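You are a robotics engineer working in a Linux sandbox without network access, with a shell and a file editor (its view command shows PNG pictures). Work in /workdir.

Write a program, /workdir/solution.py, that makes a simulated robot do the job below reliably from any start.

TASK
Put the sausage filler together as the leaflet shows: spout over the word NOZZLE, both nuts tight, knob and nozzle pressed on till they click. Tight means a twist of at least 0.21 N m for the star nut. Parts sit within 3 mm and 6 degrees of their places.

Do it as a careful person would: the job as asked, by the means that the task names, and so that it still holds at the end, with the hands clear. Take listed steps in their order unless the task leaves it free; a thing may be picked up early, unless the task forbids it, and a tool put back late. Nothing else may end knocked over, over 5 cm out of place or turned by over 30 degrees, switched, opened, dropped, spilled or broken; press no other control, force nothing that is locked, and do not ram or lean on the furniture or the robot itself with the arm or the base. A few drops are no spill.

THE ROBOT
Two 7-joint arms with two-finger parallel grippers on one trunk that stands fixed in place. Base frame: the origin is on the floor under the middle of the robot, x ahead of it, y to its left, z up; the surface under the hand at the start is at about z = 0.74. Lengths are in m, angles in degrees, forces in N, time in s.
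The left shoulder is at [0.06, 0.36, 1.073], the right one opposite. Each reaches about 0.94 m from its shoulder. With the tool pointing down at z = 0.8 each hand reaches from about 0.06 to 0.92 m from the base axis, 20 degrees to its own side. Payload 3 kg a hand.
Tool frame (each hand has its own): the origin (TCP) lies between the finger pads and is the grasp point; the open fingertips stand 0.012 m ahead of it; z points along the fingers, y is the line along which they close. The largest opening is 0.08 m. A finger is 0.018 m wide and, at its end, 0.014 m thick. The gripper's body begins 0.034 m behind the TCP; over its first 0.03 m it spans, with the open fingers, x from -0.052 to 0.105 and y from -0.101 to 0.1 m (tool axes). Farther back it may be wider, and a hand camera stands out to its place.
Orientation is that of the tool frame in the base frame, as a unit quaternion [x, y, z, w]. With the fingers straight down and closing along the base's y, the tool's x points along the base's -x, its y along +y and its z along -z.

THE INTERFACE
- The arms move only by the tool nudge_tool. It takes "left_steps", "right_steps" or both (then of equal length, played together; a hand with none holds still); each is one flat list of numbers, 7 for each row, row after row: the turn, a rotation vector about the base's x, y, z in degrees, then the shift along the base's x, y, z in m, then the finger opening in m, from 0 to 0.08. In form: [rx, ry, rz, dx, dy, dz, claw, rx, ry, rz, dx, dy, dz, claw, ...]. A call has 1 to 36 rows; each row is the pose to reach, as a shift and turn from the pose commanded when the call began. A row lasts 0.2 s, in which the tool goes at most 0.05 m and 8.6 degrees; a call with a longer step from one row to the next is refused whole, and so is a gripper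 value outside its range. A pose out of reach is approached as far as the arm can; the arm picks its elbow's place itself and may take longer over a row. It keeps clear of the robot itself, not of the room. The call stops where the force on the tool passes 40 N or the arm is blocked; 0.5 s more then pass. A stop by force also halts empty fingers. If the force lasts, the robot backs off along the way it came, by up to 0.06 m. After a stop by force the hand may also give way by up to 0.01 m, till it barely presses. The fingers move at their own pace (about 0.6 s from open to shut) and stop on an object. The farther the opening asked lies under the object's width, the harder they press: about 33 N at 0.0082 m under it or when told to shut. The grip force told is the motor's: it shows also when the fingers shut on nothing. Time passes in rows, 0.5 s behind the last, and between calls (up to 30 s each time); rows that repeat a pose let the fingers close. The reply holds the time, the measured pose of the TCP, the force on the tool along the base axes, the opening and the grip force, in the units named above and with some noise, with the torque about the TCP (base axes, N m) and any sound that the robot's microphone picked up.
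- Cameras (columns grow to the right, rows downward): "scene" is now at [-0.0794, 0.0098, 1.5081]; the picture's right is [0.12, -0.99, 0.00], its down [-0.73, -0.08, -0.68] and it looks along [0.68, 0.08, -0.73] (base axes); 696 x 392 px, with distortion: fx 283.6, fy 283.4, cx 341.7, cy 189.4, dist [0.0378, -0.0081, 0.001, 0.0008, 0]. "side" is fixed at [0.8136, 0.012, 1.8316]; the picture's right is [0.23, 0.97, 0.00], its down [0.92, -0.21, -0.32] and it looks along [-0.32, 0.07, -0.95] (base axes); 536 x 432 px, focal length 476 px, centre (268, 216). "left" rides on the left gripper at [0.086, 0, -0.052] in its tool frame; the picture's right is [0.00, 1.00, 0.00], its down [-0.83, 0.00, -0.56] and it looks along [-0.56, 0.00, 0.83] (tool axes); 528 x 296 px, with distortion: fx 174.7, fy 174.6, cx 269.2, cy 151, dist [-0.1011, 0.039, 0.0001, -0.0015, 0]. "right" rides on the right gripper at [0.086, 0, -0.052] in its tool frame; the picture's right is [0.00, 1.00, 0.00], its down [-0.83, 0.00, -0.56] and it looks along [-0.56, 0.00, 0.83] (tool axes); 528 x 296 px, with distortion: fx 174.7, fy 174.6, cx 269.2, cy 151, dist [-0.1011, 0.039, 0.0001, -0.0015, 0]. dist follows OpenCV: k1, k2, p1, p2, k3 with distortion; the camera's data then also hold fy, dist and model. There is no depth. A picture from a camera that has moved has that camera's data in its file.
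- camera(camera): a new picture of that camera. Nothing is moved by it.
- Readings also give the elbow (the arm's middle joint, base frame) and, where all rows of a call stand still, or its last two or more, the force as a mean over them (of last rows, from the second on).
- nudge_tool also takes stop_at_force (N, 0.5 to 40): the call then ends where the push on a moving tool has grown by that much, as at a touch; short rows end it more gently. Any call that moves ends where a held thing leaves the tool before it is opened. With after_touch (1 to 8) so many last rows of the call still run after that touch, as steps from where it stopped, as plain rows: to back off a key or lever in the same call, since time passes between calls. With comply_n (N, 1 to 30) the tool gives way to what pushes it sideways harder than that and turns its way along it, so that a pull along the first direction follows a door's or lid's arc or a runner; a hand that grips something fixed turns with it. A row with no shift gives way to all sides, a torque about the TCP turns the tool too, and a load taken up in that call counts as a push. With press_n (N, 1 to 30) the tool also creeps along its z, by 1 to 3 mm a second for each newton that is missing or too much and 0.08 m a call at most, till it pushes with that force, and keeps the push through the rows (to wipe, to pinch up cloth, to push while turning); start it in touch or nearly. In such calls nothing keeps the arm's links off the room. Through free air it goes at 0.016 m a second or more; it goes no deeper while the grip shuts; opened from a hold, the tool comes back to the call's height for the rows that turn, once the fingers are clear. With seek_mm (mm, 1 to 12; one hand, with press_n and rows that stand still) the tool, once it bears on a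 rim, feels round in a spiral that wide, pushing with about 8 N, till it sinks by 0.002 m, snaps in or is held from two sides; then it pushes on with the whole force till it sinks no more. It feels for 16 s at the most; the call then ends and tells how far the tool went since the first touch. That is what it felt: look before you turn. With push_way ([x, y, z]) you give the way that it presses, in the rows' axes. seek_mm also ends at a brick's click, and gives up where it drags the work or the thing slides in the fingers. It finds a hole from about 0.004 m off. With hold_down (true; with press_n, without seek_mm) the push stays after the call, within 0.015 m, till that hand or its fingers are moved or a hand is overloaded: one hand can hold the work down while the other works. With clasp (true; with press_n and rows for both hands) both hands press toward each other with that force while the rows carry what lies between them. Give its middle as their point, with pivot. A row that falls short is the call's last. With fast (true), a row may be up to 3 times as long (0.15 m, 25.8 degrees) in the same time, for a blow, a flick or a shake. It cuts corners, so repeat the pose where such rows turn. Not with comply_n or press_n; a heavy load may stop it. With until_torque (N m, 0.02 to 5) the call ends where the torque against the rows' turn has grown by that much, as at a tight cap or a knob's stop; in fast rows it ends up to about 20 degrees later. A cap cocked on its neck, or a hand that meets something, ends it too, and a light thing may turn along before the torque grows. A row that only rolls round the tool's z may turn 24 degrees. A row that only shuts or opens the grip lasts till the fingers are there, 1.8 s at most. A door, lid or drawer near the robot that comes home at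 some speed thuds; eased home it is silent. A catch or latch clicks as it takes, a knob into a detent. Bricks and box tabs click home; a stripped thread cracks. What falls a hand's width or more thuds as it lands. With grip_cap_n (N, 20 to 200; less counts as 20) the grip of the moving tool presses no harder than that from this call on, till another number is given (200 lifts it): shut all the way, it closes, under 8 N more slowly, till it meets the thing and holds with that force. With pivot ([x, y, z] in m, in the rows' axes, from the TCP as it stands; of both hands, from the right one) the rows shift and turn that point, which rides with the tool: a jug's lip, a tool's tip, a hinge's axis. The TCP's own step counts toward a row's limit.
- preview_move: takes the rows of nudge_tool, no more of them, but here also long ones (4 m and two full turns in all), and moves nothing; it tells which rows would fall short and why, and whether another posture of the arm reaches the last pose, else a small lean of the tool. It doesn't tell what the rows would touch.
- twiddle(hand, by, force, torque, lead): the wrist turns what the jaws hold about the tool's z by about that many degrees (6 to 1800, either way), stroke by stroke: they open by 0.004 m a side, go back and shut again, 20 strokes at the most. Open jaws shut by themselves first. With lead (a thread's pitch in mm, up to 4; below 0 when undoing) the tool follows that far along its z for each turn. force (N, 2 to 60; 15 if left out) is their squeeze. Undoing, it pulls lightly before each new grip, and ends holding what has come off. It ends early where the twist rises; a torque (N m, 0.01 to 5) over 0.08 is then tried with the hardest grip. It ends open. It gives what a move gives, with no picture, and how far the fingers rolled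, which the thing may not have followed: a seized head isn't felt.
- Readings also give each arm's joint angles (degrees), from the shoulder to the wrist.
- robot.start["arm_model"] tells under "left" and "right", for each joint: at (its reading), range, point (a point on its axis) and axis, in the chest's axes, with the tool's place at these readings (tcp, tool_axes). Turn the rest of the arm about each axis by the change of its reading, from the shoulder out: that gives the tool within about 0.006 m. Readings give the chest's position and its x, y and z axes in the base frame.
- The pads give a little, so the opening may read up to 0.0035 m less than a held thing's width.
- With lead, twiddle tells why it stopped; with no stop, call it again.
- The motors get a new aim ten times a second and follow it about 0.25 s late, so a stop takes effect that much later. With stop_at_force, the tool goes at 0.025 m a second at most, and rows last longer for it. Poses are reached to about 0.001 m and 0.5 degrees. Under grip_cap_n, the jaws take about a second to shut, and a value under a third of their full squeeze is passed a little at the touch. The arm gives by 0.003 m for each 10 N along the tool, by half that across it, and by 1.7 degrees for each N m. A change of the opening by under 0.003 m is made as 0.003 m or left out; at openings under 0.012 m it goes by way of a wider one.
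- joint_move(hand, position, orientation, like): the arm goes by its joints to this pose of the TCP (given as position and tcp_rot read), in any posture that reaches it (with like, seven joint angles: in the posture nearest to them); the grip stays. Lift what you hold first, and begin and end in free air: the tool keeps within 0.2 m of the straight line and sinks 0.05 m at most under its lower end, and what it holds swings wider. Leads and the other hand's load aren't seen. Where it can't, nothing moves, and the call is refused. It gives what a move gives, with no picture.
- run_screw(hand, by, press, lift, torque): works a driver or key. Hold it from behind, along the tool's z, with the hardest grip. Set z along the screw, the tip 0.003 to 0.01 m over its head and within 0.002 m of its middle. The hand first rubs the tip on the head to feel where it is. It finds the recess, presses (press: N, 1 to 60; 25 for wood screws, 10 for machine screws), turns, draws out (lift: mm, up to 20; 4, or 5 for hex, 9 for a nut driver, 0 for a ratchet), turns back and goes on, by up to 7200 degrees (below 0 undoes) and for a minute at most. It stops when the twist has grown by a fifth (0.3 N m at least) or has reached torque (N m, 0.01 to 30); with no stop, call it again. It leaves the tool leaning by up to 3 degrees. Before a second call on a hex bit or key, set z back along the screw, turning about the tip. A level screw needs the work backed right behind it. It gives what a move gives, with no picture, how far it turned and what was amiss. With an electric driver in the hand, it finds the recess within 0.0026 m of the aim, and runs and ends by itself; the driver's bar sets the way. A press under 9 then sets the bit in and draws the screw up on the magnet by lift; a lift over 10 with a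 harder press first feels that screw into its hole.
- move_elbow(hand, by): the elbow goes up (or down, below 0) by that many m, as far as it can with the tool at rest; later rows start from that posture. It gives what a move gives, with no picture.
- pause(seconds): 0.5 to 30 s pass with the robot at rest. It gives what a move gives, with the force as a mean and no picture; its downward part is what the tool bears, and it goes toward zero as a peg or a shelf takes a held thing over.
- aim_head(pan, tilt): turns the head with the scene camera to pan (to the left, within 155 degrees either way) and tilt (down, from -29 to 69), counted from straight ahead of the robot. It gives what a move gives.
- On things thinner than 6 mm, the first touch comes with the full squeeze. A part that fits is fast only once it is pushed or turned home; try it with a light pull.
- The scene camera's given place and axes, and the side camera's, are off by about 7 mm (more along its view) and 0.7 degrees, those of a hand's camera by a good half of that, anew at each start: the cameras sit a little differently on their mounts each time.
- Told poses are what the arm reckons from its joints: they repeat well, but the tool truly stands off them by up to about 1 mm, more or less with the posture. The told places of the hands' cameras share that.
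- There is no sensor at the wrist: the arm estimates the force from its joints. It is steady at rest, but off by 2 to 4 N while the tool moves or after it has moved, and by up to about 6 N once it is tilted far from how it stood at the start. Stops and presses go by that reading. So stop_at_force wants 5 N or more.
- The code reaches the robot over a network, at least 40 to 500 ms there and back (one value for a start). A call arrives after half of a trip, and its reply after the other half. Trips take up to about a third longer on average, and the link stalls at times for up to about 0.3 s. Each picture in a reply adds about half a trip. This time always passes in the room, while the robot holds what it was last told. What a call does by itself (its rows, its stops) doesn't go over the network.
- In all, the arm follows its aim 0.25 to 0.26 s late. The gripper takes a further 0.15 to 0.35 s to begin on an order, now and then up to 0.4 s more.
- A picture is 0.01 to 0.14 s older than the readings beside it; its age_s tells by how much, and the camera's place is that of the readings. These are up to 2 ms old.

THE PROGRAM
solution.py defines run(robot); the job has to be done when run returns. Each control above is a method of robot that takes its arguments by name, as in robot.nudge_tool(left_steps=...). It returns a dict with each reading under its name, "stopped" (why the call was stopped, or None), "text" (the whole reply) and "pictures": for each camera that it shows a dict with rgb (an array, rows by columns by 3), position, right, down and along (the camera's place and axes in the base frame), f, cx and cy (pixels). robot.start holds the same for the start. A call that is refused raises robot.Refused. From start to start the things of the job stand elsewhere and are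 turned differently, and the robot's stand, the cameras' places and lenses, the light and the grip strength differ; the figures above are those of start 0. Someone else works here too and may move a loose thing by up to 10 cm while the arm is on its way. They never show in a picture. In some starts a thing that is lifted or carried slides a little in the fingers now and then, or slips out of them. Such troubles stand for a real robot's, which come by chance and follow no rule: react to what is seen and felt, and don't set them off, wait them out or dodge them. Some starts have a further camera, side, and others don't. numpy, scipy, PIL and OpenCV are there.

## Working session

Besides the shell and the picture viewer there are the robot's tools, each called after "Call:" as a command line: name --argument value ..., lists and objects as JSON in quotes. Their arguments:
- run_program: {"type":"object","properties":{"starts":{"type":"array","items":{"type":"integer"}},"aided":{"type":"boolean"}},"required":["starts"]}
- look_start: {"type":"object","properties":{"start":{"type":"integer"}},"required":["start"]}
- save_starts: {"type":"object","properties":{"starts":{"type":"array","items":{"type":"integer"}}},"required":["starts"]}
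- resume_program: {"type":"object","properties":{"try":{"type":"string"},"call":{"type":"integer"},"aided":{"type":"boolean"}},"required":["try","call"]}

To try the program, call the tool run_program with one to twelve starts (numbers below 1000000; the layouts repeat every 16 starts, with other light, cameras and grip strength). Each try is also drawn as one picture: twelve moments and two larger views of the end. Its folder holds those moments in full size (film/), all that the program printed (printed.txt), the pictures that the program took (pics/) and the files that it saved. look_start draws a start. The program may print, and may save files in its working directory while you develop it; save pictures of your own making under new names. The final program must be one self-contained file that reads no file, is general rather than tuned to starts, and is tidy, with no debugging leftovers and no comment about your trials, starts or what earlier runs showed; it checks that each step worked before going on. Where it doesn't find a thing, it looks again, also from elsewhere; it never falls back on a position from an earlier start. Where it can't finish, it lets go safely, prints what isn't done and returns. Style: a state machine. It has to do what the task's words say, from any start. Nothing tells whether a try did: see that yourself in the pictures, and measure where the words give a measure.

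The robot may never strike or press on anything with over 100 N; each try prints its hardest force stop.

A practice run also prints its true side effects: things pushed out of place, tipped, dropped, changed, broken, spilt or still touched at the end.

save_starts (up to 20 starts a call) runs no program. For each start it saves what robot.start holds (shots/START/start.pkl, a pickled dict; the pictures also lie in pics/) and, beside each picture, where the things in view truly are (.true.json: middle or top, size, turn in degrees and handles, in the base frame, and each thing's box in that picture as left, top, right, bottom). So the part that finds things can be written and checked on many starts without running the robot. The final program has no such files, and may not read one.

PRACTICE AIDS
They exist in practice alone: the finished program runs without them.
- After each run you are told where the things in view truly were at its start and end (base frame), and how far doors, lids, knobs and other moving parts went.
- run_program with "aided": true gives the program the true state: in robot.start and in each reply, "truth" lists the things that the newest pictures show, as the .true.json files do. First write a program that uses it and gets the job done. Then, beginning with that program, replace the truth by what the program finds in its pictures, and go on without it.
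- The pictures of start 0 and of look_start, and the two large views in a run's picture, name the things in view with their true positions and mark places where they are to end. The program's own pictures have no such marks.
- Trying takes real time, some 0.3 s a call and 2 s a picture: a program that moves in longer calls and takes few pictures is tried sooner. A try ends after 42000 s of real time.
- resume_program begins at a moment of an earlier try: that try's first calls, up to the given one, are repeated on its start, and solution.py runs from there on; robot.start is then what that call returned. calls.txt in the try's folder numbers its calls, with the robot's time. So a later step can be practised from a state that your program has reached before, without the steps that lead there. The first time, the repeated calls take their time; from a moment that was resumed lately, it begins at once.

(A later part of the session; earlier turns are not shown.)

```bash
cd /workdir; cat src/60_job.py
```

```text
# ---------------------------------------------------------------- the job

# How near to its seat a part counts as home.
HOME = 2 * MM
# The rods' pitch in mm, and the way from where a nut takes their thread down to the bar.
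PITCH, THREAD = 1.25, 7.6 * MM
# The TCP's height over a nut's foot, and the opening that lets the nut's lobes pass.
NUT_GRIP, NUT_OPENING = 23 * MM, 47 * MM
# A tightening stroke, and the twist (N m) at which it ends: well over what counts as tight.
STROKE, MOST_TWIST = 108.0, 0.7
PINCH_OPENING = 0.05
# The pushes (N) that hold the filler down and that let a fingertip drag the nozzle.
BRACE, DRAG = 29.0, 8.0
# How often one step may be planned anew or be set back.
MOST_ROUNDS, MOST_SETBACKS = 30, 12
# Parts that can be lifted out of their seats without taking another along.
LOOSE_FITS = ("head", "ring", "barrel", "bar")


class State(Enum):
    SURVEY = auto()
    PLAN = auto()
    SEARCH = auto()
    SHOVE = auto()
    PICK = auto()
    SET_DOWN = auto()
    AIM = auto()
    INSERT = auto()
    CHECK = auto()
    PINCH = auto()
    PRESS = auto()
    SCREW = auto()
    RECOVER = auto()
    REVIEW = auto()
    GIVE_UP = auto()
    END = auto()


class Job(Worker):
    """The state machine. Each state is the method of its name and returns the next state."""

    def __init__(self, robot):
        super().__init__(robot)
        self.done = 0
        self.counts = Counter()
        self.trouble = None
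        # The part at hand, the plan for taking it or for shoving it, and the arm that holds the filler down.
        self.part = self.choice = self.shove_plan = self.helper = None
        # For fitting: the tool's attitude, where the seat's part stands, and whether the part has reached the seat.
        self.rotation = self.base_on_stand = None
        self.offered = False
        # The clicks heard before this step, the way left to the seat by touch, and a nut's by the count of its turns.
        self.clicks, self.felt, self.thread = 0, NEVER, THREAD

    def run(self):
        state = State.SURVEY
        while state is not State.END:
            try:
                state = getattr(self, state.name.lower())()
            except Exception as trouble:
                print(f"Setback at the {self.step.name}: {trouble}.")
                state, self.trouble = State.RECOVER, trouble

    @property
    def step(self):
        return STEPS[min(self.done, len(STEPS) - 1)]

    def tally(self, *what):
        """Counts one more of these within the present step, and tells how many there have been."""
        self.counts[(self.done, *what)] += 1
        return self.counts[(self.done, *what)]

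    # ------------------------------------------------------------ finding and choosing

    def survey(self):
        """Looks over the whole place and finds the stand and the parts."""
        groups = self.sweep(self.glimpse_stand())
        self.scene = self.take_stock(groups, self.calibrate(groups))
        return State.PLAN

    def plan(self):
        """Chooses what to do next for the present step."""
        if self.done == len(STEPS):
            return State.REVIEW
        if self.tally("rounds") > MOST_ROUNDS:
            return State.GIVE_UP
        if self.hand.wound:
            self.park(self.hand)
        scene, self.offered = self.scene, False
        parts = self.parts_in_order()
        if scene.stand.sure and parts[0].pose is not None and self.on_its_way(parts[0].pose):
            self.part, self.offered = parts[0], True
            return State.CHECK
        for thing in [scene.stand, *parts]:
            if not thing.sure and (thing in (scene.stand, parts[0]) or self.tally("doubts", id(thing)) <= 4):
                self.part = thing
                return State.SEARCH
        state = self.prepare(parts) if self.done == 0 else None
        if state:
            return state
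        self.part, self.choice = parts[0], self.best_plan(scene, self.step, parts[0])
        if self.choice:
            return State.PICK
        return self.make_room(self.step, parts[0]) or self.clear_away(parts[0]) or self.look_again(parts[0])

    def prepare(self, parts):
        """The state that moves a part now which would be hard to take once the filler has grown, or None."""
        for k, part in list(enumerate(parts))[1:]:
            if part.sure and self.counts[0, "settled", k] < 2:
                self.tally("settled", k)
                later = self.best_plan(self.scene.after(STEPS[:k], parts[:k]), STEPS[k], part)
                state = None if later and later.room >= AMPLE else self.make_room(STEPS[k], part, later)
                if state:
                    return state
                self.tally("settled", k)
        return None

    def parts_in_order(self):
        """The loose parts, one for each step that is still to come."""
        def rank(thing):
            """Of two like parts, one that is on its way in comes first, else the one on the right."""
            return NEVER if thing.pose is None else thing.pose[1, 3] - self.on_its_way(thing.pose)

        left, parts = sorted(self.scene.loose, key=rank), []
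        for step in STEPS[self.done:]:
            parts.append(next(thing for thing in left if thing.kind == step.kind and thing not in parts))
        return parts

    def best_plan(self, scene, step, part):
        """Straight into the seat where there is room for that, else by way of a better place on the board."""
        planner = Planner(scene, self.arms, part)
        direct = planner.plan(step, True)
        if direct and direct.cost < 20 and (direct.room >= AMPLE or self.counts[self.done, "moved", id(part)] >= 2):
            return direct
        return max(filter(None, (direct, planner.plan(step, False))), default=None,
                   key=lambda plan: (min(plan.room, AMPLE), -plan.cost + 8 * plan.direct))

    def make_room(self, step, part, later=None):
        """The state that brings an awkward part to a better place now, or None."""
        planner = Planner(self.scene, self.arms, part)
        self.part, self.choice = part, planner.plan(step, False)
        room = self.choice.room if self.choice else 0.0
        if part.kind == "nozzle" and room < AMPLE and self.tally("shoves") <= 8:
            self.shove_plan = planner.shove()
            if self.shove_plan:
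                return State.SHOVE
        return State.PICK if room > (later.room + MM if later else 0) else None

    def clear_away(self, part):
        """The state that moves the part's nearest neighbour out of the way, or None."""
        near = [thing for thing in self.scene.loose
                if thing is not part and thing.sure and flat(thing.middle - part.middle) < 0.14]
        for thing in sorted(near, key=lambda thing: flat(thing.middle - part.middle)):
            self.part, self.choice = thing, Planner(self.scene, self.arms, thing).plan(None, False)
            if self.choice:
                return State.PICK
        return None

    def look_again(self, part):
        """For a part that seems to offer no hold: it may lie a little otherwise than was thought."""
        self.part, part.sure = part, False
        return State.SEARCH if self.tally("no hold") <= 3 else State.GIVE_UP

    def search(self):
        """Looks for the part where it was, then all over the place; takes the best find if none is clear."""
        part, scene, finds = self.part, self.scene, []
        if part is scene.stand:
            return State.PLAN if self.refind_stand() or self.tally("lost stand") < 3 else State.GIVE_UP
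        for widely in (False, True, True):
            if widely:
                self.look_everywhere(part, [place for _, place in finds[1:] if place is not None])
            finds.append((self.look_closely(part), part.pose))
            if finds[-1][0] > 1.5 * SEEN:
                break
        score, part.pose = max(finds, key=lambda found: found[0])
        part.sure = score > SEEN
        if not part.sure:
            part.pose = scene.stand.pose
            scene.drop(part)
        return State.PLAN if part.sure or self.tally("lost", id(part)) < 3 else State.GIVE_UP

    # ------------------------------------------------------------ handling loose parts

    def come_over(self, arm, grasp, opening):
        """Brings the hand to just over its pose on the part, looking on the way; False if things have changed."""
        part, views = self.part, []
        for height in (None, HOVER, 0.025):
            tool = part.pose @ grasp
            if height is None:
                self.travel(arm, raised(tool, max(self.scene.loose_top() + 0.03 - tool[2, 3], 0.1)), opening)
            else:
                self.go(arm, raised(tool, height), step=0.02)
            views.append(arm.look())
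            if height is None:
                doubts = sum(not thing.sure for thing in self.scene.loose)
                self.notice_changes(views[0], part)
                if sum(not thing.sure for thing in self.scene.loose) > doubts and self.tally("changes") <= 2:
                    return False
                askew = part.kind == "head" and abs(spout_turn(part.pose, views, self.scene.others(part))) > 20
                if askew and self.tally("turned") <= 2:
                    part.sure = False
                    return False
            wary = self.counts[self.done, "eluded", id(part)] < 3
            if not self.follow(part, views[-2:], 0.15 if height == 0.025 else 0.28, wary):
                self.tally("eluded", id(part))
                return False
        self.counts[self.done, "eluded", id(part)] = 0
        return True

    def shove(self):
        """Pushes the lying part along: by an end with the shut fingers, or bearing on it with an open one."""
        _, arm, tool, opening, shift = self.shove_plan
        part = self.part
        behind = inverse(part.pose) @ tool
        if not self.come_over(arm, behind, opening):
            return State.PLAN
        tool, part.sure = part.pose @ behind, False
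        self.edge_to(arm, raised(tool, 0.02))
        touched = self.feel(arm, raised(tool, -5 * MM if opening else 0), step=2.5 * MM)
        if arm.position[2] < tool[2, 3] + 3 * MM:
            start = arm.pose
            if opening:
                rows = [start] * 6 + arm.path([shifted(start, shift)], 3 * MM)
                arm.play(rows, press_n=DRAG, push_way=[0.0, 0.0, -1.0])
            else:
                self.feel(arm, raised(shifted(start, shift), touched * MM), 6, 4 * MM)
            part.pose = shifted(part.pose, (arm.position - start[:3, 3] - unit(shift) * RUN_UP) * (1, 1, 0))
            self.go(arm, shifted(arm.pose, EZ * 6 * MM if opening else -unit(shift) * 4 * MM), step=3 * MM)
        self.go(arm, raised(arm.pose, HOVER), step=0.015)
        self.counts[self.done, "settled", len(STEPS) - 1] = 0
        return State.SEARCH

    def pick(self):
        """Takes the part up as chosen, and sees that it has come along."""
        arm, grasp, part = self.choice.arm, self.choice.grasp, self.part
        part.failed.append((arm, part.pose @ grasp.pose))
        if not self.come_over(arm, grasp.pose, min(grasp.width + PLAY, OPEN)):
            part.failed.pop()
            return State.PLAN
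        tool = part.pose @ grasp.pose
        self.edge_to(arm, raised(tool, 0.025))
        touched = self.feel(arm, tool, step=2.5 * MM)
        if touched and arm.position[2] > tool[2, 3] + 2 * MM:
            touched = self.feel(arm, tool)
        if touched:
            if arm.position[2] > tool[2, 3] + 2 * MM:
                raise Setback(f"the fingers met something on their way to the {part.kind}")
            self.go(arm, raised(arm.pose, MM))
        arm.grip(0.0)
        if arm.opening > grasp.width + 6 * MM:
            arm.grip(0.0)
        if not (0.75 if part.kind in WAIST else 0.4) * grasp.width < arm.opening < grasp.width + 6 * MM:
            raise Setback(f"the fingers didn't shut on the {part.kind}")
        self.load = load = Load(arm, part, held_by(grasp._replace(pose=inverse(part.pose) @ arm.pose)))
        stuck = self.feel(arm, raised(arm.pose, LOW), 11, 5 * MM)
        if stuck or self.see_load(arm.look()) < SEEN:
            self.land(load.source)
            raise Setback(f"the {part.kind} doesn't come up")
        return State.AIM if self.choice.direct else State.SET_DOWN

    def set_down(self):
        """Sets the held part on a free place, else back where it was, else on whatever is under it."""
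        load, arm = self.load, self.load.arm
        planner = Planner(self.scene, self.arms, load.part)
        spots = planner.spots()
        self.tally("moved", id(load.part))
        load.landings += 1
        tool = planner.put_down(arm, load.held, load.width, spots)[1] if load.landings == 1 else None
        if tool is not None:
            for waypoint in (planner.untipped(arm, tool, load.held), raised(tool, LOW)):
                if waypoint is not None:
                    self.travel(arm, waypoint)
            for last in (False, True):
                self.see_load(arm.look())
                better = planner.put_down(arm, load.held, load.width, spots)[1]
                if better is not None and turn_between(better, tool) < 20 and flat((better - tool)[:3, 3]) < 0.03:
                    tool = better
                if not last:
                    self.go(arm, raised(tool, 0.015), step=0.015)
            if not self.choice.direct:
                del load.part.failed[-1:]
        elif load.landings <= 2:
            tool = load.source
            self.travel(arm, raised(tool, 0.03))
        else:
            tool = raised(arm.pose, self.scene.table_top - arm.position[2])
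        self.land(tool)
        return State.PLAN

    def land(self, tool):
        """Lowers the held part till it bears on something, about at this pose of the hand, and lets it go."""
        arm, part = self.load.arm, self.load.part
        self.feel(arm, raised(tool, -8 * MM), 6, 2 * MM)
        self.go(arm, raised(arm.pose, 0.7 * MM))
        part.sure, part.tumbled = False, True
        self.let_go()

    # ------------------------------------------------------------ fitting

    def tool_for(self, out):
        """The tool's pose that has the held part this far out of its seat."""
        seat = self.scene.seat(self.step)
        return aligned(self.step.kind, shifted(seat, seat[:3, 2] * out), self.load.held, self.rotation)

    def way_left(self, place):
        """How far a part at this place still has to go in."""
        return (inverse(self.scene.seat(self.step)) @ place)[2, 3]

    def on_its_way(self, place):
        """Whether a part at this place sits in its seat or squarely on the way into it."""
        step, off = self.step, inverse(self.scene.seat(self.step)) @ place
        # Only the plunger's rod shows, and a piston this near to the barrel's axis can only be inside.
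        aside, under = (0.035, 0.025) if step.kind == "plunger" else (6 * MM, 6 * MM)
        return bool(flat(off[:3, 3]) < aside and -under < off[2, 3] < step.clear + 2 * MM
< truncated lines 315-445 >
...load(self.load.arm.look())
        return self.load.part.tilt < 4

    def hop_in(self, way):
        """The same for the long plunger, which would tip in the fingers if it were rubbed on the rim."""
        step, load, arm = self.step, self.load, self.load.arm
        for aside in [np.zeros(3)] + [level(degrees) * 1.7 * MM for degrees in (0, 180, 60, 240, 120, 300)]:
            self.edge_to(arm, shifted(self.tool_for(step.mouth + 3 * MM), aside))
            self.feel(arm, shifted(self.tool_for(step.mouth - 0.012), aside))
            if self.way_left(load.pose) > step.mouth - 6 * MM:
                arm.push(step.push, way, 1.0)
                self.mind_load()
                arm.relax(way)
            if self.way_left(load.pose) < step.mouth - 6 * MM:
                return True
            self.go(arm, raised(arm.pose, 5 * MM))
            self.see_load(arm.look())
        return False

    def push_home(self, arm, force, way, left):
        """Presses on till the part clicks or goes no farther."""
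        start, clicks = arm.position, self.rig.clicks
        for _ in range(10):
            before = arm.position
            arm.push(force, way, 2.0 if left > 0.02 else 1.0)
            self.mind_load()
            stalled, past = (arm.position - before) @ way < 0.7 * MM, (arm.position - start) @ way > left + 5 * MM
            if self.rig.clicks > clicks or stalled or past:
                break
        arm.relax(way)

    def locate(self, step, part, views):
        """The part's place on its way into its seat, or where the hand left it, and how well it shows there."""
        seat, others = self.scene.seat(step), self.scene.others(part)
        shape = SHAPES["rod"] if part.kind == "plunger" else part.shape

        def shown(place):
            """Bright steel is known by its edges alone; the plunger's rod counts the more, the more of it shows."""
            if part.kind == "plunger":
                bare, seated = (sum(len(outline_in(view, shape, t, others, 240)[0]) + 1 for view in views)
                                for t in (place, seat))
                return SEEN + (0.8 * agreement(shape, place, views, others) - SEEN) * bare / seated
            if part.kind == "barrel":
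                return 0.47 * agreement(shape, place, views, others)
            return merit(part.kind, place, views, others, 0.5)

        spins = range(0, 72, 9) if step.kind == "nut" else [0]
        guesses = [spun(shifted(seat, seat[:3, 2] * out), spin)
                   for out in np.arange(0, step.clear + MM, 2 * MM) for spin in spins]
        prior = leeway([MM, MM, 2 * MM], [2, 2, 4], seat[:3, :3])
        places = [fit(shape, guess, views, prior, others, (3, 2, 1.5, 1.2))
                  for guess in (max(guesses, key=shown), part.pose)]
        in_line, left_there = ((place, shown(place)) for place in places)
        if part.kind == "plunger" and self.on_its_way(places[1]) and self.way_left(places[1]) < step.mouth - 6 * MM:
            return in_line
        return left_there if left_there[1] > 1.15 * in_line[1] else in_line

    def check(self):
        """Sees where the part came to rest: in its seat, on its way in, or elsewhere."""
        step, part, scene = self.step, self.part, self.scene
        views = [self.hand.look()]
        self.unbrace()
        views += self.views_of(apply(scene.seat(step), part.shape.cloud), part, 2)
        if not self.track_stand(views):
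            return State.PLAN
        place, score = self.locate(step, part, views)
        part.sure = score > SEEN
        if part.sure:
            part.pose, part.fell = place, False
        elif not part.fell:
            scene.drop(part)
        if not (part.sure and self.on_its_way(place)):
            return State.PLAN
        if step.kind == "nut":
            return State.SCREW
        seat = scene.seat(step)
        off = inverse(seat) @ place
        left = min(off[2, 3], self.felt)
        if step.kind in ("knob", "nozzle"):
            home = self.rig.clicks > self.clicks and left < 2 * HOME
        else:
            home = left < (4 * HOME if step.kind == "ring" else HOME) and angle(off[:3, 2], EZ) < 4
        if not home:
            if self.tally("presses") % 4:
                return State.PRESS
            if left > 3 * MM or angle(off[:3, 2], EZ) > 6:
                self.choice = self.best_plan(scene, step, part) if step.kind in LOOSE_FITS else None
                self.offered, self.felt = False, NEVER
                return State.PICK if self.choice else State.GIVE_UP
        part.pose = spun(seat @ pose(off[:3, 3] * (1, 1, 0) * (step.base == "stand")), heading(off[:3, 0]))
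        unsettled = self.done < 4 and self.counts[self.done, "setbacks"] + self.counts[self.done, "aims"] > 1
        if step.kind == "head" or (unsettled and self.tally("pinches") <= 2):
            return State.PINCH
        return self.advance()

    def pinch(self):
        """Brings the spout right over the word by shutting the fingers on it, which turns the head in its seat."""
        scene, first = self.scene, self.step.kind == "head"
        head = self.part if first else scene.fitted[1]
        straight = pose(head.pose[:3, 3], scene.stand.pose[:3, :3])
        planner = Planner(scene, self.arms, head)
        ways = [(planner.strain(arm, tool, PINCH_OPENING) + 2 * (arm is not self.hand) + abs(tilt) / 15, arm, tool)
                for arm in self.arms for yaw, tilt in ((0, 0), (0, 12), (180, 0), (180, 12), (0, -45))
                for tool in [straight @ at_mm(-49, 0, 21.5, attitude(yaw, tilt))]]
        cost, arm, tool = min(ways, key=lambda way: way[0])
        if cost == NEVER:
            return (self.clear_away(head) if first else None) or self.advance()
        self.travel(arm, raised(tool, 0.04), PINCH_OPENING)
        self.edge_to(arm, raised(tool, 0.025))
        self.edge_to(arm, tool)
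        arm.grip(0.0)
        width = arm.opening
        arm.grip(PINCH_OPENING)
        self.go(arm, raised(tool, 0.045), step=0.015)
        if 0.012 < width < 0.023:
            head.pose = straight
        elif first:
            head.sure = False
            return State.PLAN
        return self.advance()

    def advance(self):
        """Counts the part as fitted and turns to the next step."""
        self.scene.loose.remove(self.part)
        self.scene.fitted.append(self.part)
        self.done, self.clicks, self.felt, self.thread = self.done + 1, self.rig.clicks, NEVER, THREAD
        self.scene.struck_at = self.scene.board_top
        return State.PLAN

    def press(self):
        """Presses the part home with the fingertips."""
        step, scene = self.step, self.scene
        bearing = Planner(scene, self.arms, self.part).bearing(step)
        if bearing is None:
            return State.CHECK
        arm, tool, opening = bearing
        way = -scene.seat(step)[:3, 2]
        self.travel(arm, shifted(tool, -way * 0.015), opening)
        if step.kind == "nozzle":
            self.brace()
        if self.feel(arm, shifted(tool, way * 0.01)):
            self.push_home(arm, min(step.push + 6, 30), way, self.way_left(self.part.pose))
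            if step.kind != "nozzle":
                self.felt = self.way_left(shifted(self.part.pose, arm.position - tool[:3, 3]))
        self.go(arm, shifted(arm.pose, -way * 0.015), raised(shifted(arm.pose, -way * 0.015), 0.04), step=0.01)
        return State.CHECK

    # ------------------------------------------------------------ the nuts

    def twiddle(self, arm, degrees):
        """Turns the nut lightly and keeps count of the way that it has left."""
        reply = self.rig.call("twiddle", hand=arm.side, by=float(degrees), lead=PITCH)
        self.thread = 0.0 if reply["stopped"] else self.thread - degrees / 360 * PITCH * MM
        arm.claw = arm.opening

    def see_nut(self, arm, nut):
        """How far the nut's foot stands over the bar, and how the nut is turned on the stand."""
        scene, view = self.scene, arm.look()
        others = scene.others(nut)
        guess = search(nut.shape, [spun(nut.pose, spin) for spin in range(0, 72, 6)], [view],
                       lattice((MM, MM), (MM, MM), (3 * MM, 0.5 * MM)), others)[0]
        prior = leeway([0.4 * MM, 0.4 * MM, 2 * MM], [0.3, 0.3, 5])
        nut.pose = fit(nut.shape, guess, [view], prior, others, (2, 1.5, 1.2))
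        if merit("nut", nut.pose, [view], others) < 0.7 * SEEN or not self.track_stand([view], False):
            raise Setback("the nut doesn't show on its rod")
        return self.way_left(nut.pose), heading((inverse(scene.stand.pose) @ nut.pose)[:3, 0])

    def stroke_start(self, arm, nut):
        """The pose on the nut from which a stroke keeps the fingers away from the plunger's rod."""
        rotation = self.scene.stand.pose[:3, :3] @ attitude(STROKE / 2 - 90 * arm.sign)
        return pose(nut.pose[:3, 3] + EZ * NUT_GRIP, rotation)

    def reach_round(self, nut):
        """Brings the open fingers round the nut; gives the arm."""
        arm = min(self.arms, key=lambda arm: arm.awkwardness(self.stroke_start(arm, nut)) + (arm is not self.hand))
        self.travel(arm, raised(self.stroke_start(arm, nut), 0.04), NUT_OPENING)
        self.see_nut(arm, nut)
        self.edge_to(arm, raised(self.stroke_start(arm, nut), 0.02))
        self.edge_to(arm, self.stroke_start(arm, nut))
        return arm

    def run_down(self, nut):
        """Screws the nut down to just over the bar. The count of its turns tells that more finely than a picture."""
        arm = self.reach_round(nut)
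        for _ in range(8):
            seen = self.see_nut(arm, nut)[0]
            if abs(seen - self.thread) > 2.5 * MM:
                self.thread = seen
            if self.thread < 1.2 * MM:
                return self.go(arm, raised(arm.pose, 0.04), step=0.015)
            self.go(arm, self.stroke_start(arm, nut), claw=NUT_OPENING)
            self.twiddle(arm, min((self.thread / MM - 0.9) / PITCH * 360, 720))
            nut.pose = pose([*nut.pose[:2, 3], arm.position[2] - NUT_GRIP], nut.pose[:3, :3])
        raise Setback("the nut doesn't run down")

    def tighten(self, nut):
        """Gives the nut up to two strokes with the hardest grip; tells whether it still followed one."""
        arm = self.reach_round(nut)
        spin, strokes = self.see_nut(arm, nut)[1], 0
        while strokes < 2:
            start, before = self.stroke_start(arm, nut), spin
            self.go(arm, start, within=0.5 * MM, claw=NUT_OPENING)
            arm.grip(0.0)
            end = raised(spun(start, STROKE), -PITCH * MM * STROKE / 360)
            stopped = arm.move(end, spin=6, until_torque=MOST_TWIST)
            arm.grip(NUT_OPENING)
            left, spin = self.see_nut(arm, nut)
            if stopped or abs(wrap(spin - before, PERIOD["nut"])) < 10:
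                if left > 3 * MM:
                    raise Setback("the nut jams over the bar")
                break
            strokes += 1
        self.go(arm, raised(arm.pose, 0.04), step=0.015)
        return strokes > 0

    def screw(self):
        """The first nut stops short of the bar, which it would tilt; then both are tightened till neither gives."""
        self.run_down(self.part)
        nuts = [thing for thing in self.scene.fitted if thing.kind == "nut"] + [self.part]
        if len(nuts) == 1:
            return self.advance()
        firm = 0
        for nut in nuts * 9:
            firm = 0 if self.tighten(nut) else firm + 1
            if firm == 2:
                return self.advance()
        return State.GIVE_UP

    # ------------------------------------------------------------ trouble and the end

    def recover(self):
        """After a setback: puts down what is held, brings the hands clear, and has things looked at again."""
        if self.tally("setbacks") > MOST_SETBACKS:
            return State.GIVE_UP
        if self.scene is None:
            return State.SURVEY
        if self.load and not self.come_out():
            return State.SET_DOWN
        self.come_clear()
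        part, seat = self.part, self.scene.seat(self.step)
        if self.offered or (part and part.fell and flat((part.pose - seat)[:3, 3]) < 0.04):
            return State.CHECK
        if part in self.scene.loose and not isinstance(self.trouble, OutOfReach):
            part.sure = False
        return State.PLAN

    def come_out(self):
        """Lets the held part go if it is through its seat's mouth, and tells so; else draws it back into free air."""
        self.mind_load()
        load = self.load
        if self.offered and self.on_its_way(load.pose) and self.way_left(load.pose) < self.step.mouth - 3 * MM:
            self.let_go(-load.arm.pose[:3, 2])
            return True
        way = self.scene.seat(self.step)[:3, 2] if self.offered else EZ
        self.offered = False
        self.feel(load.arm, shifted(load.arm.pose, way * 0.025), 15, 5 * MM)
        self.unbrace()
        return False

    def come_clear(self):
        """Lifts the empty hand that is at work, opening it first if it is shut on something."""
        arm = self.hand
        if arm.opening > arm.claw + 3 * MM and not isinstance(self.trouble, Slip):
            arm.grip(arm.opening + 0.012)
        if arm.position[2] < self.scene.rods_cleared + 0.06:
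            self.feel(arm, raised(arm.pose, 0.045), 15, 5 * MM)
        self.unbrace()

    def review(self):
        """With the hands clear, sees that the parts on the outside are still in their seats."""
        scene = self.scene
        outside = np.vstack([apply(thing.pose, thing.shape.cloud) for thing in scene.fitted[-5:]])
        views = self.views_of(outside, None, 3)
        self.track_stand(views)
        amiss = []
        for step, part in list(zip(STEPS, scene.fitted[1:]))[-4:]:
            place, score = self.locate(step, part, views)
            if score < 0.7 * SEEN or np.linalg.norm(place[:3, 3] - scene.seat(step)[:3, 3]) > 4 * MM:
                amiss.append(step.name)
        for arm in self.arms:
            self.park(arm)
        print("Not seen in place: " + ", ".join(amiss) + "." if amiss else "The sausage filler is put together.")
        return State.END

    def give_up(self):
        """Tells what isn't done, sets down what is held and takes the arms out of the way."""
        print(f"Not done: {', '.join(step.name for step in STEPS[self.done:]) or 'the last look at the filler'}.")
        if self.scene is None:
            return State.END
        for _ in range(4):
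            try:
                if self.load and not self.come_out():
                    self.set_down()
                self.come_clear()
                for arm in self.arms:
                    self.park(arm)
                break
            except Exception as trouble:
                print(f"Setback while coming clear: {trouble}.")
        return State.END


def run(robot):
    Job(robot).run()
```

```bash
cd /workdir; cat t66.py; cat src/15_parts.py; ls src; cat ed.py; cat rb.py
```

```text
import rb,numpy as np,sys
M=rb.load('src'); np.set_printoptions(precision=1,suppress=True)
for d,sets in (('040_start92',([127,130,133],[170,173],[215,218])),('039_start76',([158,161,164],))):
    r=rb.Run(d,M); j=r.j; sc=j.scene; r.fit(1); ring=j.part=j.parts_in_order()[0]
    for vs in sets:
        views=[r.view(c,.08) for c in vs[-2:]]; j.track_stand(views); seat=sc.seat(j.step)
        head=sc.fitted[1]; hp=M.fit(head.shape,head.pose,views,M.leeway([.001,.001,.0001],[.05,.05,1]),sc.others(head,ring))
        ring.pose=M.raised(seat,.0125)
        p,s=j.locate(j.step,ring,views); off=M.inverse(seat)@p; ring.pose=p
        print(d,vs,'head off',(hp-head.pose)[:3,3]*1e3,'ring off',off[:3,3]*1e3,'tilt',round(ring.tilt,1),'toward',round(M.heading(p[:3,2])),round(s,2),'on way',j.on_its_way(p))
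        P=M.Planner(sc,j.arms,ring); print('  bearing',P.bearing(j.step) is not None)
        rooms=[(round(P.room(j.arms[0].boxes(p@M.at_mm(0,0,5,M.attitude(y))@M.pose(-M.EZ*M.FINGERTIP),.025))[0]*1e3,1)) for y in range(0,360,30)]; print('  ',[float(x) for x in rooms])
def lobes(count, depth):
    a = np.linspace(-np.pi, np.pi, 60, endpoint=False)
    r = 1 - depth * (1 - np.cos(count * a)) / 2
    return np.c_[r * np.cos(a), r * np.sin(a)]


ROD_Y = 55.0
PLATE_TOP = 14 * MM
BOWL = Lathe([(0, 0), (28, 0), (28, 29), (34.2, 32.4), (34.5, 47), (32.6, 47), (30.5, 42), (30.5, 33.5),
              (22.2, 33.5), (22.2, 31), (7.6, 13), (0, 13)], paint=True)
SPOUT = Lathe([(6, 27), (10, 27), (10, 38), (8.5, 38), (8.5, 55.5), (6, 55.5)], frame=at_mm(0, 0, 18.5, turn(EY, -90)))
SHAPES = {
    "stand": Shape([Lathe(ring(0, 54.8, 3, 14.3), rounded(55, 90, 14), paint=True),
                    Lathe(ring(29.8, 35.2, 14, 19))]
                   + [Lathe(ring(0, 3.9, 20, 188), frame=at_mm(0, y)) for y in (-ROD_Y, ROD_Y)], 3 * MM),
    "head": Shape([BOWL, SPOUT], 2 * MM),
    "bowl": Shape([BOWL], 4 * MM),
    "spout": Shape([SPOUT]),
    "ring": Shape([Lathe(ring(22.6, 30, 0, 5))], 2 * MM),
    "barrel": Shape([Lathe(ring(26.7, 29.9, 0, 105))], 3 * MM),
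    "plunger": Shape([Lathe(ring(0, 26, 0.5, 15), paint=True), Lathe(ring(0, 4.9, 15, 167))], 2 * MM),
    "rod": Shape([Lathe(ring(0, 4.9, 15, 167))], 2 * MM),
    "bar": Shape([Lathe(ring(0, 18, 0, 12), rounded(18, 70, 7))]
                 + [Lathe(ring(0, r, 11.9, 12), frame=at_mm(0, y), solid=False)
                    for y, r in ((-ROD_Y, 5), (0, 10.5), (ROD_Y, 5))], 2 * MM),
    "bush": Shape([Lathe([(5.1, 0), (8.9, 0), (9.9, 1.5), (9.9, 10), (13.9, 10), (13.9, 20), (5.1, 20)])], 1.2 * MM),
    "nut": Shape([Lathe([(0, 8), (14.5, 8), (16.7, 10), (16.7, 20.3), (15, 22), (0, 22)], lobes(5, 0.18), paint=True),
                  Lathe(ring(4, 8, 0, 8))], 1.2 * MM),
    "knob": Shape([Lathe([(5, 0), (12, 0), (12, 7), (20.3, 14.5), (22, 18.5), (22, 22.5), (20.5, 25.8), (17, 28),
                          (11, 29.5), (0, 30), (0, 15), (5, 15)])]),
    "nozzle": Shape([Lathe([(9.2, 0), (13, 0), (13, 19.4), (8.3, 43), (6.8, 85.2), (5.1, 85.2), (6, 43), (9.2, 20)])]),
    "holder": Shape([Lathe(ring(13.4, 20.7, 0, 12))]),
    "ring rests": Shape([Lathe(ring(0, 35, 0, 8), rounded(35, 3, 0.5), at_mm(0, y)) for y in (-12, 12)], 2 * MM),
    "bar rests": Shape([Lathe(ring(0, 32, 0, 14), rounded(32, 3, 0.5), at_mm(0, y)) for y in (-42, 42)], 2 * MM),
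    "board": Shape([Lathe(ring(0, 160, -12, 0), rounded(160, 430, 14))], 8 * MM),
    "leaflet": Shape([Lathe(ring(0, 100, -210, 210), [(0.965, -0.88), (0, 1.77), (-0.965, -0.88)],
                            at_mm(0, 0, 88, turn(EX, 90)))], 8 * MM),
}

# How each loose part looks: its tone (see tones_of), the tone's spread, and the tilts at which it can rest.
Looks = namedtuple("Looks", "tone spread rests")
LOOKS = {
    "stand": Looks((-0.2, 0.85, -0.03), (0.4, 0.3, 0.15), (0,)),
    "bar": Looks((-0.28, 0.74, 0.0), (0.35, 0.2, 0.12), (0,)),
    "ring": Looks((-0.08, 0.57, -0.57), (0.3, 0.14, 0.17), (0,)),
    "head": Looks((0.0, 0.05, -0.06), (0.4, 0.08, 0.1), (0, 85, 180)),
    "barrel": Looks((-0.6, 0.06, -0.07), (0.4, 0.14, 0.17), (0, 90)),
    "plunger": Looks((0.3, 0.06, -0.11), (0.25, 0.08, 0.11), (0, 98)),
    "nozzle": Looks((0.45, 0.05, -0.09), (0.22, 0.08, 0.09), (95, 105, 0)),
    "holder": Looks((-0.15, 0.02, 0.0), (0.35, 0.07, 0.07), (0,)),
    "knob": Looks((0.0, 0.28, -0.39), (0.3, 0.1, 0.14), (0, 60, 130, 180)),
    "bush": Looks((-0.23, 0.25, -0.82), (0.5, 0.13, 0.33), (0, 65, 90, 180)),
    "nut": Looks((-0.6, 0.08, -0.04), (0.35, 0.15, 0.16), (0, 60, 90, 180)),
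}
# The tilt of a long part's axis when it lies on a level floor.
LYING = {"barrel": 90.0, "nozzle": 95.5}
# In mm: the height at which a small part is widest.
WAIST = {"bush": 15, "nut": 15, "knob": 20.5}
# The turn about its axis after which a part that isn't round looks the same again.
PERIOD = {"head": 360.0, "bar": 180.0, "nut": 72.0}


00_head.py
10_shapes.py
15_parts.py
20_view.py
25_calib.py
30_scene.py
35_find.py
40_arm.py
45_plan.py
50_worker.py
60_job.py
def sub(p,a,b):
    p='/workdir/src/'+[f for f in __import__('os').listdir('/workdir/src') if f.startswith(p)][0] if p[0].isdigit() else p
    s=open(p).read(); assert s.count(a)>=1,(p,a[:70]); open(p,'w').write(s.replace(a,b))
def redef(p,name,new,indent='    '):
    """replace a whole def (method by default) by new text"""
    import re,os
    p='/workdir/src/'+[f for f in os.listdir('/workdir/src') if f.startswith(p)][0]; s=open(p).read()
    m=re.search(r'^'+indent+r'def '+name+r'\(.*\n(?:(?:'+indent+r' .*)?\n)*',s,re.M); assert m,name
    old=m.group(0); tail=old[len(old.rstrip('\n')):]
    open(p,'w').write(s[:m.start()]+(new.strip('\n')+tail if new.strip() else '')+s[m.end():])
# rebuild a job's scene from a run folder without log.pkl
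import glob,json,pickle,types,sys,cv2,numpy as np
def load(d='src'):
    m=types.ModuleType('M'+d.replace('/','_')); sys.modules[m.__name__]=m; exec(compile(''.join(open(f).read() for f in sorted(glob.glob(d+'/[0-9]*.py'))),d,'exec'),m.__dict__); return m
START=pickle.load(open('shots/0/start.pkl','rb'))
class R: start=START
class Run:
    def __init__(s,d,M):
        s.M=M; s.P=sorted((f for f in glob.glob(f'runs/{d}/pics/*.png') if '/000_' not in f),key=lambda f:int(f.split('/')[-1].split('_')[0]))
        s.C=[int(l.split()[0]) for l in open(f'runs/{d}/calls.txt') if 'camera' in l]
        s.j=j=M.Job(R()); V=[c for c,f in zip(s.C,s.P) if 'scene' not in f][:12]
        groups=[[s.view(c,v[4]) for c,v in zip(V[k:k+6],M.SURVEY_VIEWS)] for k in (0,6)]
        j.scene=j.take_stock(groups,j.calibrate(groups))
    def view(s,c,opening):
        f=s.P[s.C.index(c)]; p=json.load(open(f[:-3]+'json')); p['rgb']=cv2.imread(f)[...,::-1].copy()
        arm=s.j.arms['right' in f.split('/')[-1]]
        return s.M.View(p,arm.mount,opening,arm.grey)
    def fit(s,n):
        j=s.j
        for _ in range(n):
            j.part=j.parts_in_order()[0]; j.part.pose=j.scene.seat(j.step); j.advance()
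```

```bash
cd /workdir; sed -n 312,448p src/60_job.py
```

```text
        # Only the plunger's rod shows, and a piston this near to the barrel's axis can only be inside.
        aside, under = (0.035, 0.025) if step.kind == "plunger" else (6 * MM, 6 * MM)
        return bool(flat(off[:3, 3]) < aside and -under < off[2, 3] < step.clear + 2 * MM
                    and angle(off[:3, 2], EZ) < (14 if step.kind in ("bar", "plunger") else 10)
                    and (step.kind != "head" or abs(heading(off[:3, 0])) < 12))

    def see_seat(self, views):
        """Refines the held part from the newest view, and its seat from all the views since the stand last moved."""
        scene = self.scene
        self.see_load(views[-1])
        before, base = scene.stand.pose, scene.base(self.step)
        base.pose = before @ self.base_on_stand
        shown = self.track_stand(views[-1:], False)
        if len(views) == 1 and not shown:
            raise Setback("the stand isn't where it was")
        if shown and flat(scene.stand.pose[:3, 3] - before[:3, 3]) > 4 * MM:
            del views[:-1]
        self.track_stand(views, False)
        scene.stand.sure = True
        if base is not scene.stand:
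            base.pose = fit(base.shape, base.pose, views, leeway([0.3 * MM, 0.3 * MM, 0.05 * MM], [0.05, 0.05, 0.7]),
                            scene.others(base), (2, 1.5, 1.2))

    def aim(self):
        """Carries the part to just short of its seat, looking at both first from beside and then on the way down."""
        step, load, arm = self.step, self.load, self.load.arm
        planner = Planner(self.scene, self.arms, load.part)
        tool = planner.seating(arm, step, load.held)[1]
        if tool is None or self.tally("aims") % 4 == 0:
            return State.SET_DOWN
        self.rotation = tool[:3, :3]
        self.base_on_stand = inverse(self.scene.stand.pose) @ self.scene.base(step).pose
        over = self.tool_for(step.clear + 0.015)
        lane, watch = [raised(over, 0.05)] * 2 if step.kind == "nozzle" else planner.lookout(arm, over, load.held)
        if not self.helper:
            self.travel(arm, lane)
        if not arm.at(watch, 0.02) and step.kind != "nozzle":
            self.go(arm, watch, step=0.012)
        views = [arm.look()]
        self.see_seat(views)
        if step.kind == "nozzle":
            self.brace()
            self.edge_to(arm, watch)
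            views.append(arm.look())
            self.see_seat(views)
        else:
            above = raised(self.tool_for(step.clear + 0.015), watch[2, 3] - over[2, 3])
            self.go(arm, above, step=5 * MM, stop_at_force=10)
        for out in (step.clear + 0.01, step.clear + 4 * MM):
            self.edge_to(arm, self.tool_for(out))
            views.append(arm.look())
            self.see_seat(views)
        return State.INSERT

    def brace(self):
        """Has the free hand hold the filler down by its knob, or else by a nut, so that it doesn't slide off."""
        busy = self.hand
        for step, part in reversed(list(zip(STEPS, self.scene.fitted[1:]))):
            if self.helper or step.kind not in ("knob", "nut"):
                break
            bearing = Planner(self.scene, [self.other(busy)], part, [busy]).bearing(step)
            if bearing:
                self.helper, tool, opening = bearing
                self.travel(self.helper, raised(tool, 0.02), opening, [busy])
                self.feel(self.helper, raised(tool, -5 * MM))
                self.helper.push(BRACE, -EZ, hold_down=True)

    def unbrace(self):
        if self.helper:
            helper, self.helper = self.helper, None
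            helper.relax(-EZ)
            self.go(helper, raised(helper.pose, 0.04), step=0.015)
            self.park(helper, [self.other(helper)])

    def insert(self):
        """Puts the held part into its seat, pushes it home if it needs that, and lets it go."""
        step, load, arm = self.step, self.load, self.load.arm
        way = -self.scene.seat(step)[:3, 2]
        self.edge_to(arm, self.tool_for(step.clear + 3 * MM))
        if step.clear > step.mouth:
            self.feel(arm, self.tool_for(step.mouth + 3 * MM), step=3 * MM)
        self.offered, self.felt, self.thread = True, NEVER, THREAD
        load.part.failed = []
        if not (self.hop_in(way) if step.kind == "plunger" else self.seek_in(way)):
            self.go(arm, shifted(arm.pose, -way * (step.clear + 0.015 - self.way_left(load.pose))), step=5 * MM)
            self.offered = False
            return State.AIM
        if step.push:
            self.push_home(arm, step.push, way, self.way_left(load.pose))
        if step.kind == "bush" and 6 * MM < self.way_left(load.pose) < 14 * MM:
            self.feel_round(way)
            self.push_home(arm, step.push, way, self.way_left(load.pose))
        if self.helper:
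            self.helper.relax(-EZ)
        if step.kind == "nut":
            self.twiddle(arm, 360)
        elif step.push and step.kind != "plunger":
            self.see_load(arm.look())
            outside = self.way_left(load.pose) > step.mouth / 2
            if outside and self.rig.clicks == self.clicks and not self.on_its_way(load.pose):
                raise Setback(f"the {step.kind} has turned in the fingers")
        if step.kind == "ring":
            self.go(arm, raised(arm.pose, MM))
        self.let_go(-arm.pose[:3, 2])
        return State.CHECK

    def seek_in(self, way):
        """Takes the part through the seat's mouth, feeling round for it if need be; tells whether it went in."""
        step, load, arm = self.step, self.load, self.load.arm
        entered = max(step.mouth - 2.5 * MM, step.short + 3 * MM)
        self.feel(arm, self.tool_for(step.short - 4 * MM))
        if self.way_left(load.pose) > entered:
            self.feel_round(way)
            if step.kind != "nozzle" and load.part.tilt > 12:
                return False
            if step.kind == "bush" and self.way_left(load.pose) < entered:
                # Back in line with the bar's hole, which also draws a leaning rod upright.
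                for out in (max(self.way_left(load.pose) - 0.015, 13 * MM), 13 * MM):
                    self.feel(arm, self.tool_for(out), 12)
        left = self.way_left(load.pose)
        if step.short + 2 * MM < left < entered and not step.push:
            self.feel(arm, shifted(arm.pose, way * (left - step.short + 4 * MM)))
        return left < entered and (step.kind != "bar" or self.lies_level())

    def feel_round(self, way):
        arm = self.load.arm
        arm.push(8, way, seek_mm=4)
        self.mind_load()
        arm.relax(way)
        self.see_load(arm.look())

    def lies_level(self):
        """Whether the held bar is still level. It turns in the fingers if its far hole misses the rod."""
        self.see_load(self.load.arm.look())
        return self.load.part.tilt < 4

    def hop_in(self, way):
```

```bash
cd /workdir; cat src/40_arm.py
```

```text
# ---------------------------------------------------------------- arms

DOWN = np.diag([-1.0, 1.0, -1.0])
OPEN = 0.08
UPPER_ARM, FOREARM = 0.3266, 0.3928
# Where the left hand waits, and the middle of its arm's links then; mirrored for the right.
PARKED = np.array([0.62, 0.58, 1.07])
PARKED_LINKS = np.vstack([np.linspace([0.06, 0.36, 1.07], [0.19, 0.4, 1.37], 8),
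                          np.linspace([0.19, 0.4, 1.37], [0.6, 0.57, 1.28], 10)])


def attitude(yaw=0.0, tilt=0.0):
    """The tool's axes. At yaw 0 the camera is on the robot's side; a tilt of 34 makes it look straight down."""
    return turn(EZ, yaw) @ turn(EY, tilt) @ DOWN


def looking_at(target, rotation, distance):
    return pose(target - rotation @ apply(CAMERA, EZ * distance), rotation)


class Arm:
    """One arm with its gripper and camera. Its readings come from the rig's latest reply."""

    def __init__(self, rig, side):
        self.rig, self.side = rig, side
        self.sign = 1 if side == "left" else -1
        self.claw = OPEN
        self.mount, self.grey = np.zeros(7), np.zeros(3)
        self.offset = np.zeros(3)
        chest = pose(rig.readings["chest position"], np.array(rig.readings["chest axes"]).T)
        self.shoulder = apply(chest, rig.readings["arm_model"][side]["point"][0])
        # A camera may be told to stand farther along its view than its usual place.
        usual = self.pose @ CAMERA
        ahead = (rig.readings["pictures"][side]["position"][2] - usual[2, 3]) / usual[2, 2]
        self.ahead = ahead if abs(ahead) > 0.8 * MM else 0.0

    def reading(self, name):
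        return self.rig.readings[f"{self.side}_{name}"]

    @property
    def pose(self):
        return pose(self.position, Rotation.from_quat(self.reading("tcp_rot")).as_matrix())

    @property
    def position(self):
        return self.reading("position") + self.offset

    @property
    def opening(self):
        return self.reading("width")

    @property
    def joints(self):
        return self.reading("joint angles")

    @property
    def force(self):
        return np.array(self.reading("contact_force"), float)

    def split(self, tool):
        """A pose's attitude as a lean from the vertical and a yaw, the yaw within the wrist's range."""
        lean = swing(-EZ, tool[:3, 2])
        middle = heading(tool[:3, 3] - self.shoulder) - 45.0 * self.sign
        return rotvec(lean), middle + wrap(heading(lean.T @ tool[:3, 1]) - 90 - middle)

    def wrist(self, tool):
        """With the elbow up: the wrist's frame (the tool's, x toward the forearm) and the forearm's (z up it)."""
        knuckle = centre = apply(tool, [0, 0, -0.21])
        for _ in range(3):
            span, way = np.linalg.norm(centre - self.shoulder), unit(centre - self.shoulder)
            along = (UPPER_ARM ** 2 - FOREARM ** 2 + span ** 2) / (2 * span)
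            up = math.sqrt(max(UPPER_ARM ** 2 - along ** 2, 0))
            elbow = self.shoulder + way * along + unit(EZ - way * way[2]) * up
            across = unit(np.cross(tool[:3, 2], elbow - knuckle))
            centre = knuckle + 0.088 * np.cross(across, tool[:3, 2])
        return (pose(tool[:3, 3], frame_of(across, tool[:3, 2])),
                pose(centre, frame_of(-across * self.sign, unit(elbow - centre))))

    def slack(self, tool):
        """How far the pose lies within reach and clear of the waiting arm. A joint's degree counts as a mm."""
        wrist, forearm = self.wrist(tool)
        reach, elbow = forearm[:3, 3] - self.shoulder, apply(forearm, EZ * FOREARM) - self.shoulder
        span, bearing = np.linalg.norm(reach), heading(reach)
        roll = -heading(wrist[:3, :3].T @ tool[:3, 0])
        yaw = self.split(tool)[1] - heading(tool[:3, 3] - self.shoulder)
        spare = min(160 - abs(wrap(roll + 45 * self.sign)), 160 - abs(yaw + 45 * self.sign),
                    145 - angle(wrist[:3, 1], level(bearing + 90)))
        apart = np.linalg.norm(PARKED_LINKS * (1, -self.sign, 1) - apply(tool, [0, 0, -0.21]), axis=1).min()
        return min(UPPER_ARM + FOREARM - 0.015 - span, span - 0.2, spare * MM,
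                   elbow @ level(bearing) + 0.25, apart - 0.2)

    def within_reach(self, tool):
        """The pose, drawn toward the middle of the arm's range as far as it has to be."""
        inward = unit((self.shoulder + 0.45 * EX - tool[:3, 3]) * (1, 1, 0))
        tools = [shifted(tool, inward * by) for by in np.arange(0, 0.2, 0.01)]
        return next((near for near in tools if self.slack(near) > 0.025), tools[-1])

    def awkwardness(self, tool):
        """A cost for rolling the wrist and the forearm far and for reaching over to the other arm's side."""
        bearing = heading(tool[:3, 3] - self.shoulder)
        roll = self.split(tool)[1] - bearing + 25 * self.sign
        twist = angle(self.wrist(tool)[0][:3, 1], level(bearing + 90))
        return (roll / 110) ** 2 + (twist / 90) ** 2 + max(0.05 - self.sign * tool[1, 3], 0) * 5

    def boxes(self, tool, opening):
        """The fingers, the hand, the wrist and the forearm at this pose."""
        half = opening / 2 / MM
        fingers = [box(x0, x1, side * (half + y0), side * (half + y1), z0, z1)
                   for x0, x1, y0, y1, z0, z1 in FINGER_BOXES for side in (1, -1)]
        wrist, forearm = self.wrist(tool)
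        return placed(tool, fingers + HAND_BOXES) + placed(wrist, WRIST_BOXES) + placed(forearm, FOREARM_BOXES)

    def line(self, start, end, step=0.04, spin=7.5):
        """Poses from start to end, at most one row's way apart. The wrist turns the way that its stops allow."""
        (lean0, yaw0), (lean1, yaw1), now = self.split(start), self.split(end), self.split(self.pose)[1]
        if abs(wrap(yaw0 - now)) < 30:
            rolled = heading(self.position - self.shoulder) + self.sign * self.joints[6]
            yaw0 = rolled + wrap(yaw0 - rolled)
        if abs(wrap(yaw1 - yaw0)) < 30:
            yaw1 = yaw0 + wrap(yaw1 - yaw0)
        sweep = math.hypot(math.degrees(np.linalg.norm(lean1 - lean0)), yaw1 - yaw0) * 1.1
        count = max(1, math.ceil(np.linalg.norm(end[:3, 3] - start[:3, 3]) / step), math.ceil(sweep / spin))
        return [pose(start[:3, 3] + (end[:3, 3] - start[:3, 3]) * s,
                     Rotation.from_rotvec(lean0 + (lean1 - lean0) * s).as_matrix() @ attitude(yaw0 + (yaw1 - yaw0) * s))
                for s in np.arange(1, count + 1) / count]

    def at(self, target, within):
        return np.linalg.norm(self.position - target[:3, 3]) < within and turn_between(self.pose, target) < 4

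    def rows(self, poses):
        here = self.pose
        return {f"{self.side}_steps": [float(v) for t in poses for v in (
            *np.degrees(rotvec(t[:3, :3] @ here[:3, :3].T)), *(t[:3, 3] - here[:3, 3]), self.claw)]}

    def stretch(self, poses):
        """As many of the first poses as one call can take."""
        here = self.pose
        too_far = [turn_between(here, t) > 150 for t in poses[:36]] + [True]
        return poses[:too_far.index(True, 1)]

    def play(self, poses, **options):
        """Runs through the poses, as far as the arm follows them; tells why it stopped, or None."""
        while True:
            first = self.stretch(poses)
            stopped = self.rig.call("nudge_tool", **self.rows(first), **options)["stopped"]
            if stopped or len(first) == len(poses) or not self.at(first[-1], 8 * MM):
                return stopped
            poses = self.line(self.pose, poses[len(first)]) + poses[len(first) + 1:]

    def path(self, targets, step=0.04, spin=7.5):
        """Rows through the targets, with a halt at each so that no corner is cut."""
        poses = [self.pose]
        for target in targets:
            poses += self.line(poses[-1], target, step, spin) + [target]
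        return poses[1:]

    def move(self, *targets, claw=None, step=0.04, spin=7.5, **options):
        self.claw = self.claw if claw is None else float(np.clip(claw, 0, OPEN))
        return self.play(self.path(targets, step, spin), **options)

    def jams(self, targets):
        """Whether a joint would come to its end on setting out through the targets."""
        return "at its end" in self.rig.call("preview_move", **self.rows(self.stretch(self.path(targets))))["text"]

    def grip(self, claw, **options):
        self.claw = float(np.clip(claw, 0, OPEN))
        self.play([self.pose] * 3, **options)

    def push(self, force, way, seconds=3.0, **options):
        """Presses along the way with this force."""
        still = [self.pose] * round(seconds / 0.2)
        return self.play(still, press_n=float(force), push_way=[float(v) for v in way], **options)

    def relax(self, way):
        """Takes back the push that a press along the way has left."""
        give = 0.25 * MM * (1 + (way @ self.pose[:3, 2]) ** 2)
        self.move(shifted(self.pose, -way * give * max(-self.force @ way - 1, 0)), step=4 * MM)

    @property
    def wound(self):
        """Whether the shoulder and the upper arm have turned far against each other."""
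        return abs(self.joints[0]) > 75 or abs(self.joints[2]) > 60

    @property
    def twisted(self):
        """Whether the hand leans so far aside that its wrist might flip over on the straight way to another lean."""
        return abs(self.joints[4]) > 60 and self.joints[5] < 35 and angle(self.pose[:3, 2], -EZ) > 15

    def swing(self, target):
        """Goes by the joints, through free air, into a posture in which they all have room to turn."""
        bearing = heading(target[:3, 3] - self.shoulder)
        like = [-self.sign * bearing - 10, 20, 10, 95, 0, 65, self.sign * (self.split(target)[1] - bearing)]
        return self.rig.call("joint_move", hand=self.side, position=(target[:3, 3] - self.offset).tolist(),
                             orientation=Rotation.from_matrix(target[:3, :3]).as_quat().tolist(),
                             like=[float(degrees) for degrees in like])["stopped"]

    def look(self):
        picture = self.rig.call("camera", camera=self.side)["pictures"][self.side]
        position = picture["position"] - self.ahead * np.array(picture["along"])
        view = View({**picture, "position": position}, self.mount, self.opening, self.grey)
        self.offset = view.tool[:3, 3] - self.reading("position")
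        return view


class Rig:
    """The robot's interface, with the latest readings and sounds."""

    def __init__(self, robot):
        self.robot = robot
        self.readings = dict(robot.start)
        self.clicks = self.slips = 0
        self.left, self.right = Arm(self, "left"), Arm(self, "right")
        self.arms = (self.left, self.right)

    def call(self, tool, **arguments):
        reply = getattr(self.robot, tool)(**arguments)
        self.readings.update(reply)
        sounds = [line for line in reply["text"].split("\n") if line.startswith("heard")]
        self.clicks += any("snap" in sound or "click" in sound for sound in sounds)
        self.slips += "left the tool" in reply["text"]
        return reply
```

```bash
cd /workdir; export OMP_NUM_THREADS=1; time python3 t66.py
```

```text
040_start92 [127, 130, 133] head off [ 0.1 -0.3  0. ] ring off [-0.7  0.6 12.2] tilt 1.3 toward -91 0.31 on way True
  bearing False
   [-23.6, -10.7, -4.5, -14.0, -2.0, -10.7, -23.6, -10.7, -4.5, -13.3, -2.0, -10.7]
040_start92 [170, 173] head off [0.8 0.1 0. ] ring off [-0.9  0.2 11. ] tilt 3.3 toward 8 0.42 on way True
  bearing False
   [-23.6, -11.0, -5.9, -13.3, -2.7, -11.0, -23.6, -11.0, -5.9, -12.1, -2.7, -11.0]
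040_start92 [215, 218] head off [0.3 0.6 0. ] ring off [-1.7 -0.5  1.5] tilt 1.0 toward -78 0.41 on way True
  bearing False
   [-23.6, -21.0, -4.3, -13.0, -3.3, -21.0, -23.6, -21.0, -4.3, -13.7, -3.3, -21.0]
039_start76 [158, 161, 164] head off [-0.2 -0.3 -0. ] ring off [ 0.5  1.5 10.7] tilt 2.6 toward -135 0.34 on way True
  bearing False
   [-23.5, -12.7, -5.2, -13.7, -1.7, -12.7, -23.5, -12.7, -5.2, -13.5, -1.7, -12.7]
real	0m36.933s
user	0m36.199s
sys	0m0.352s
```

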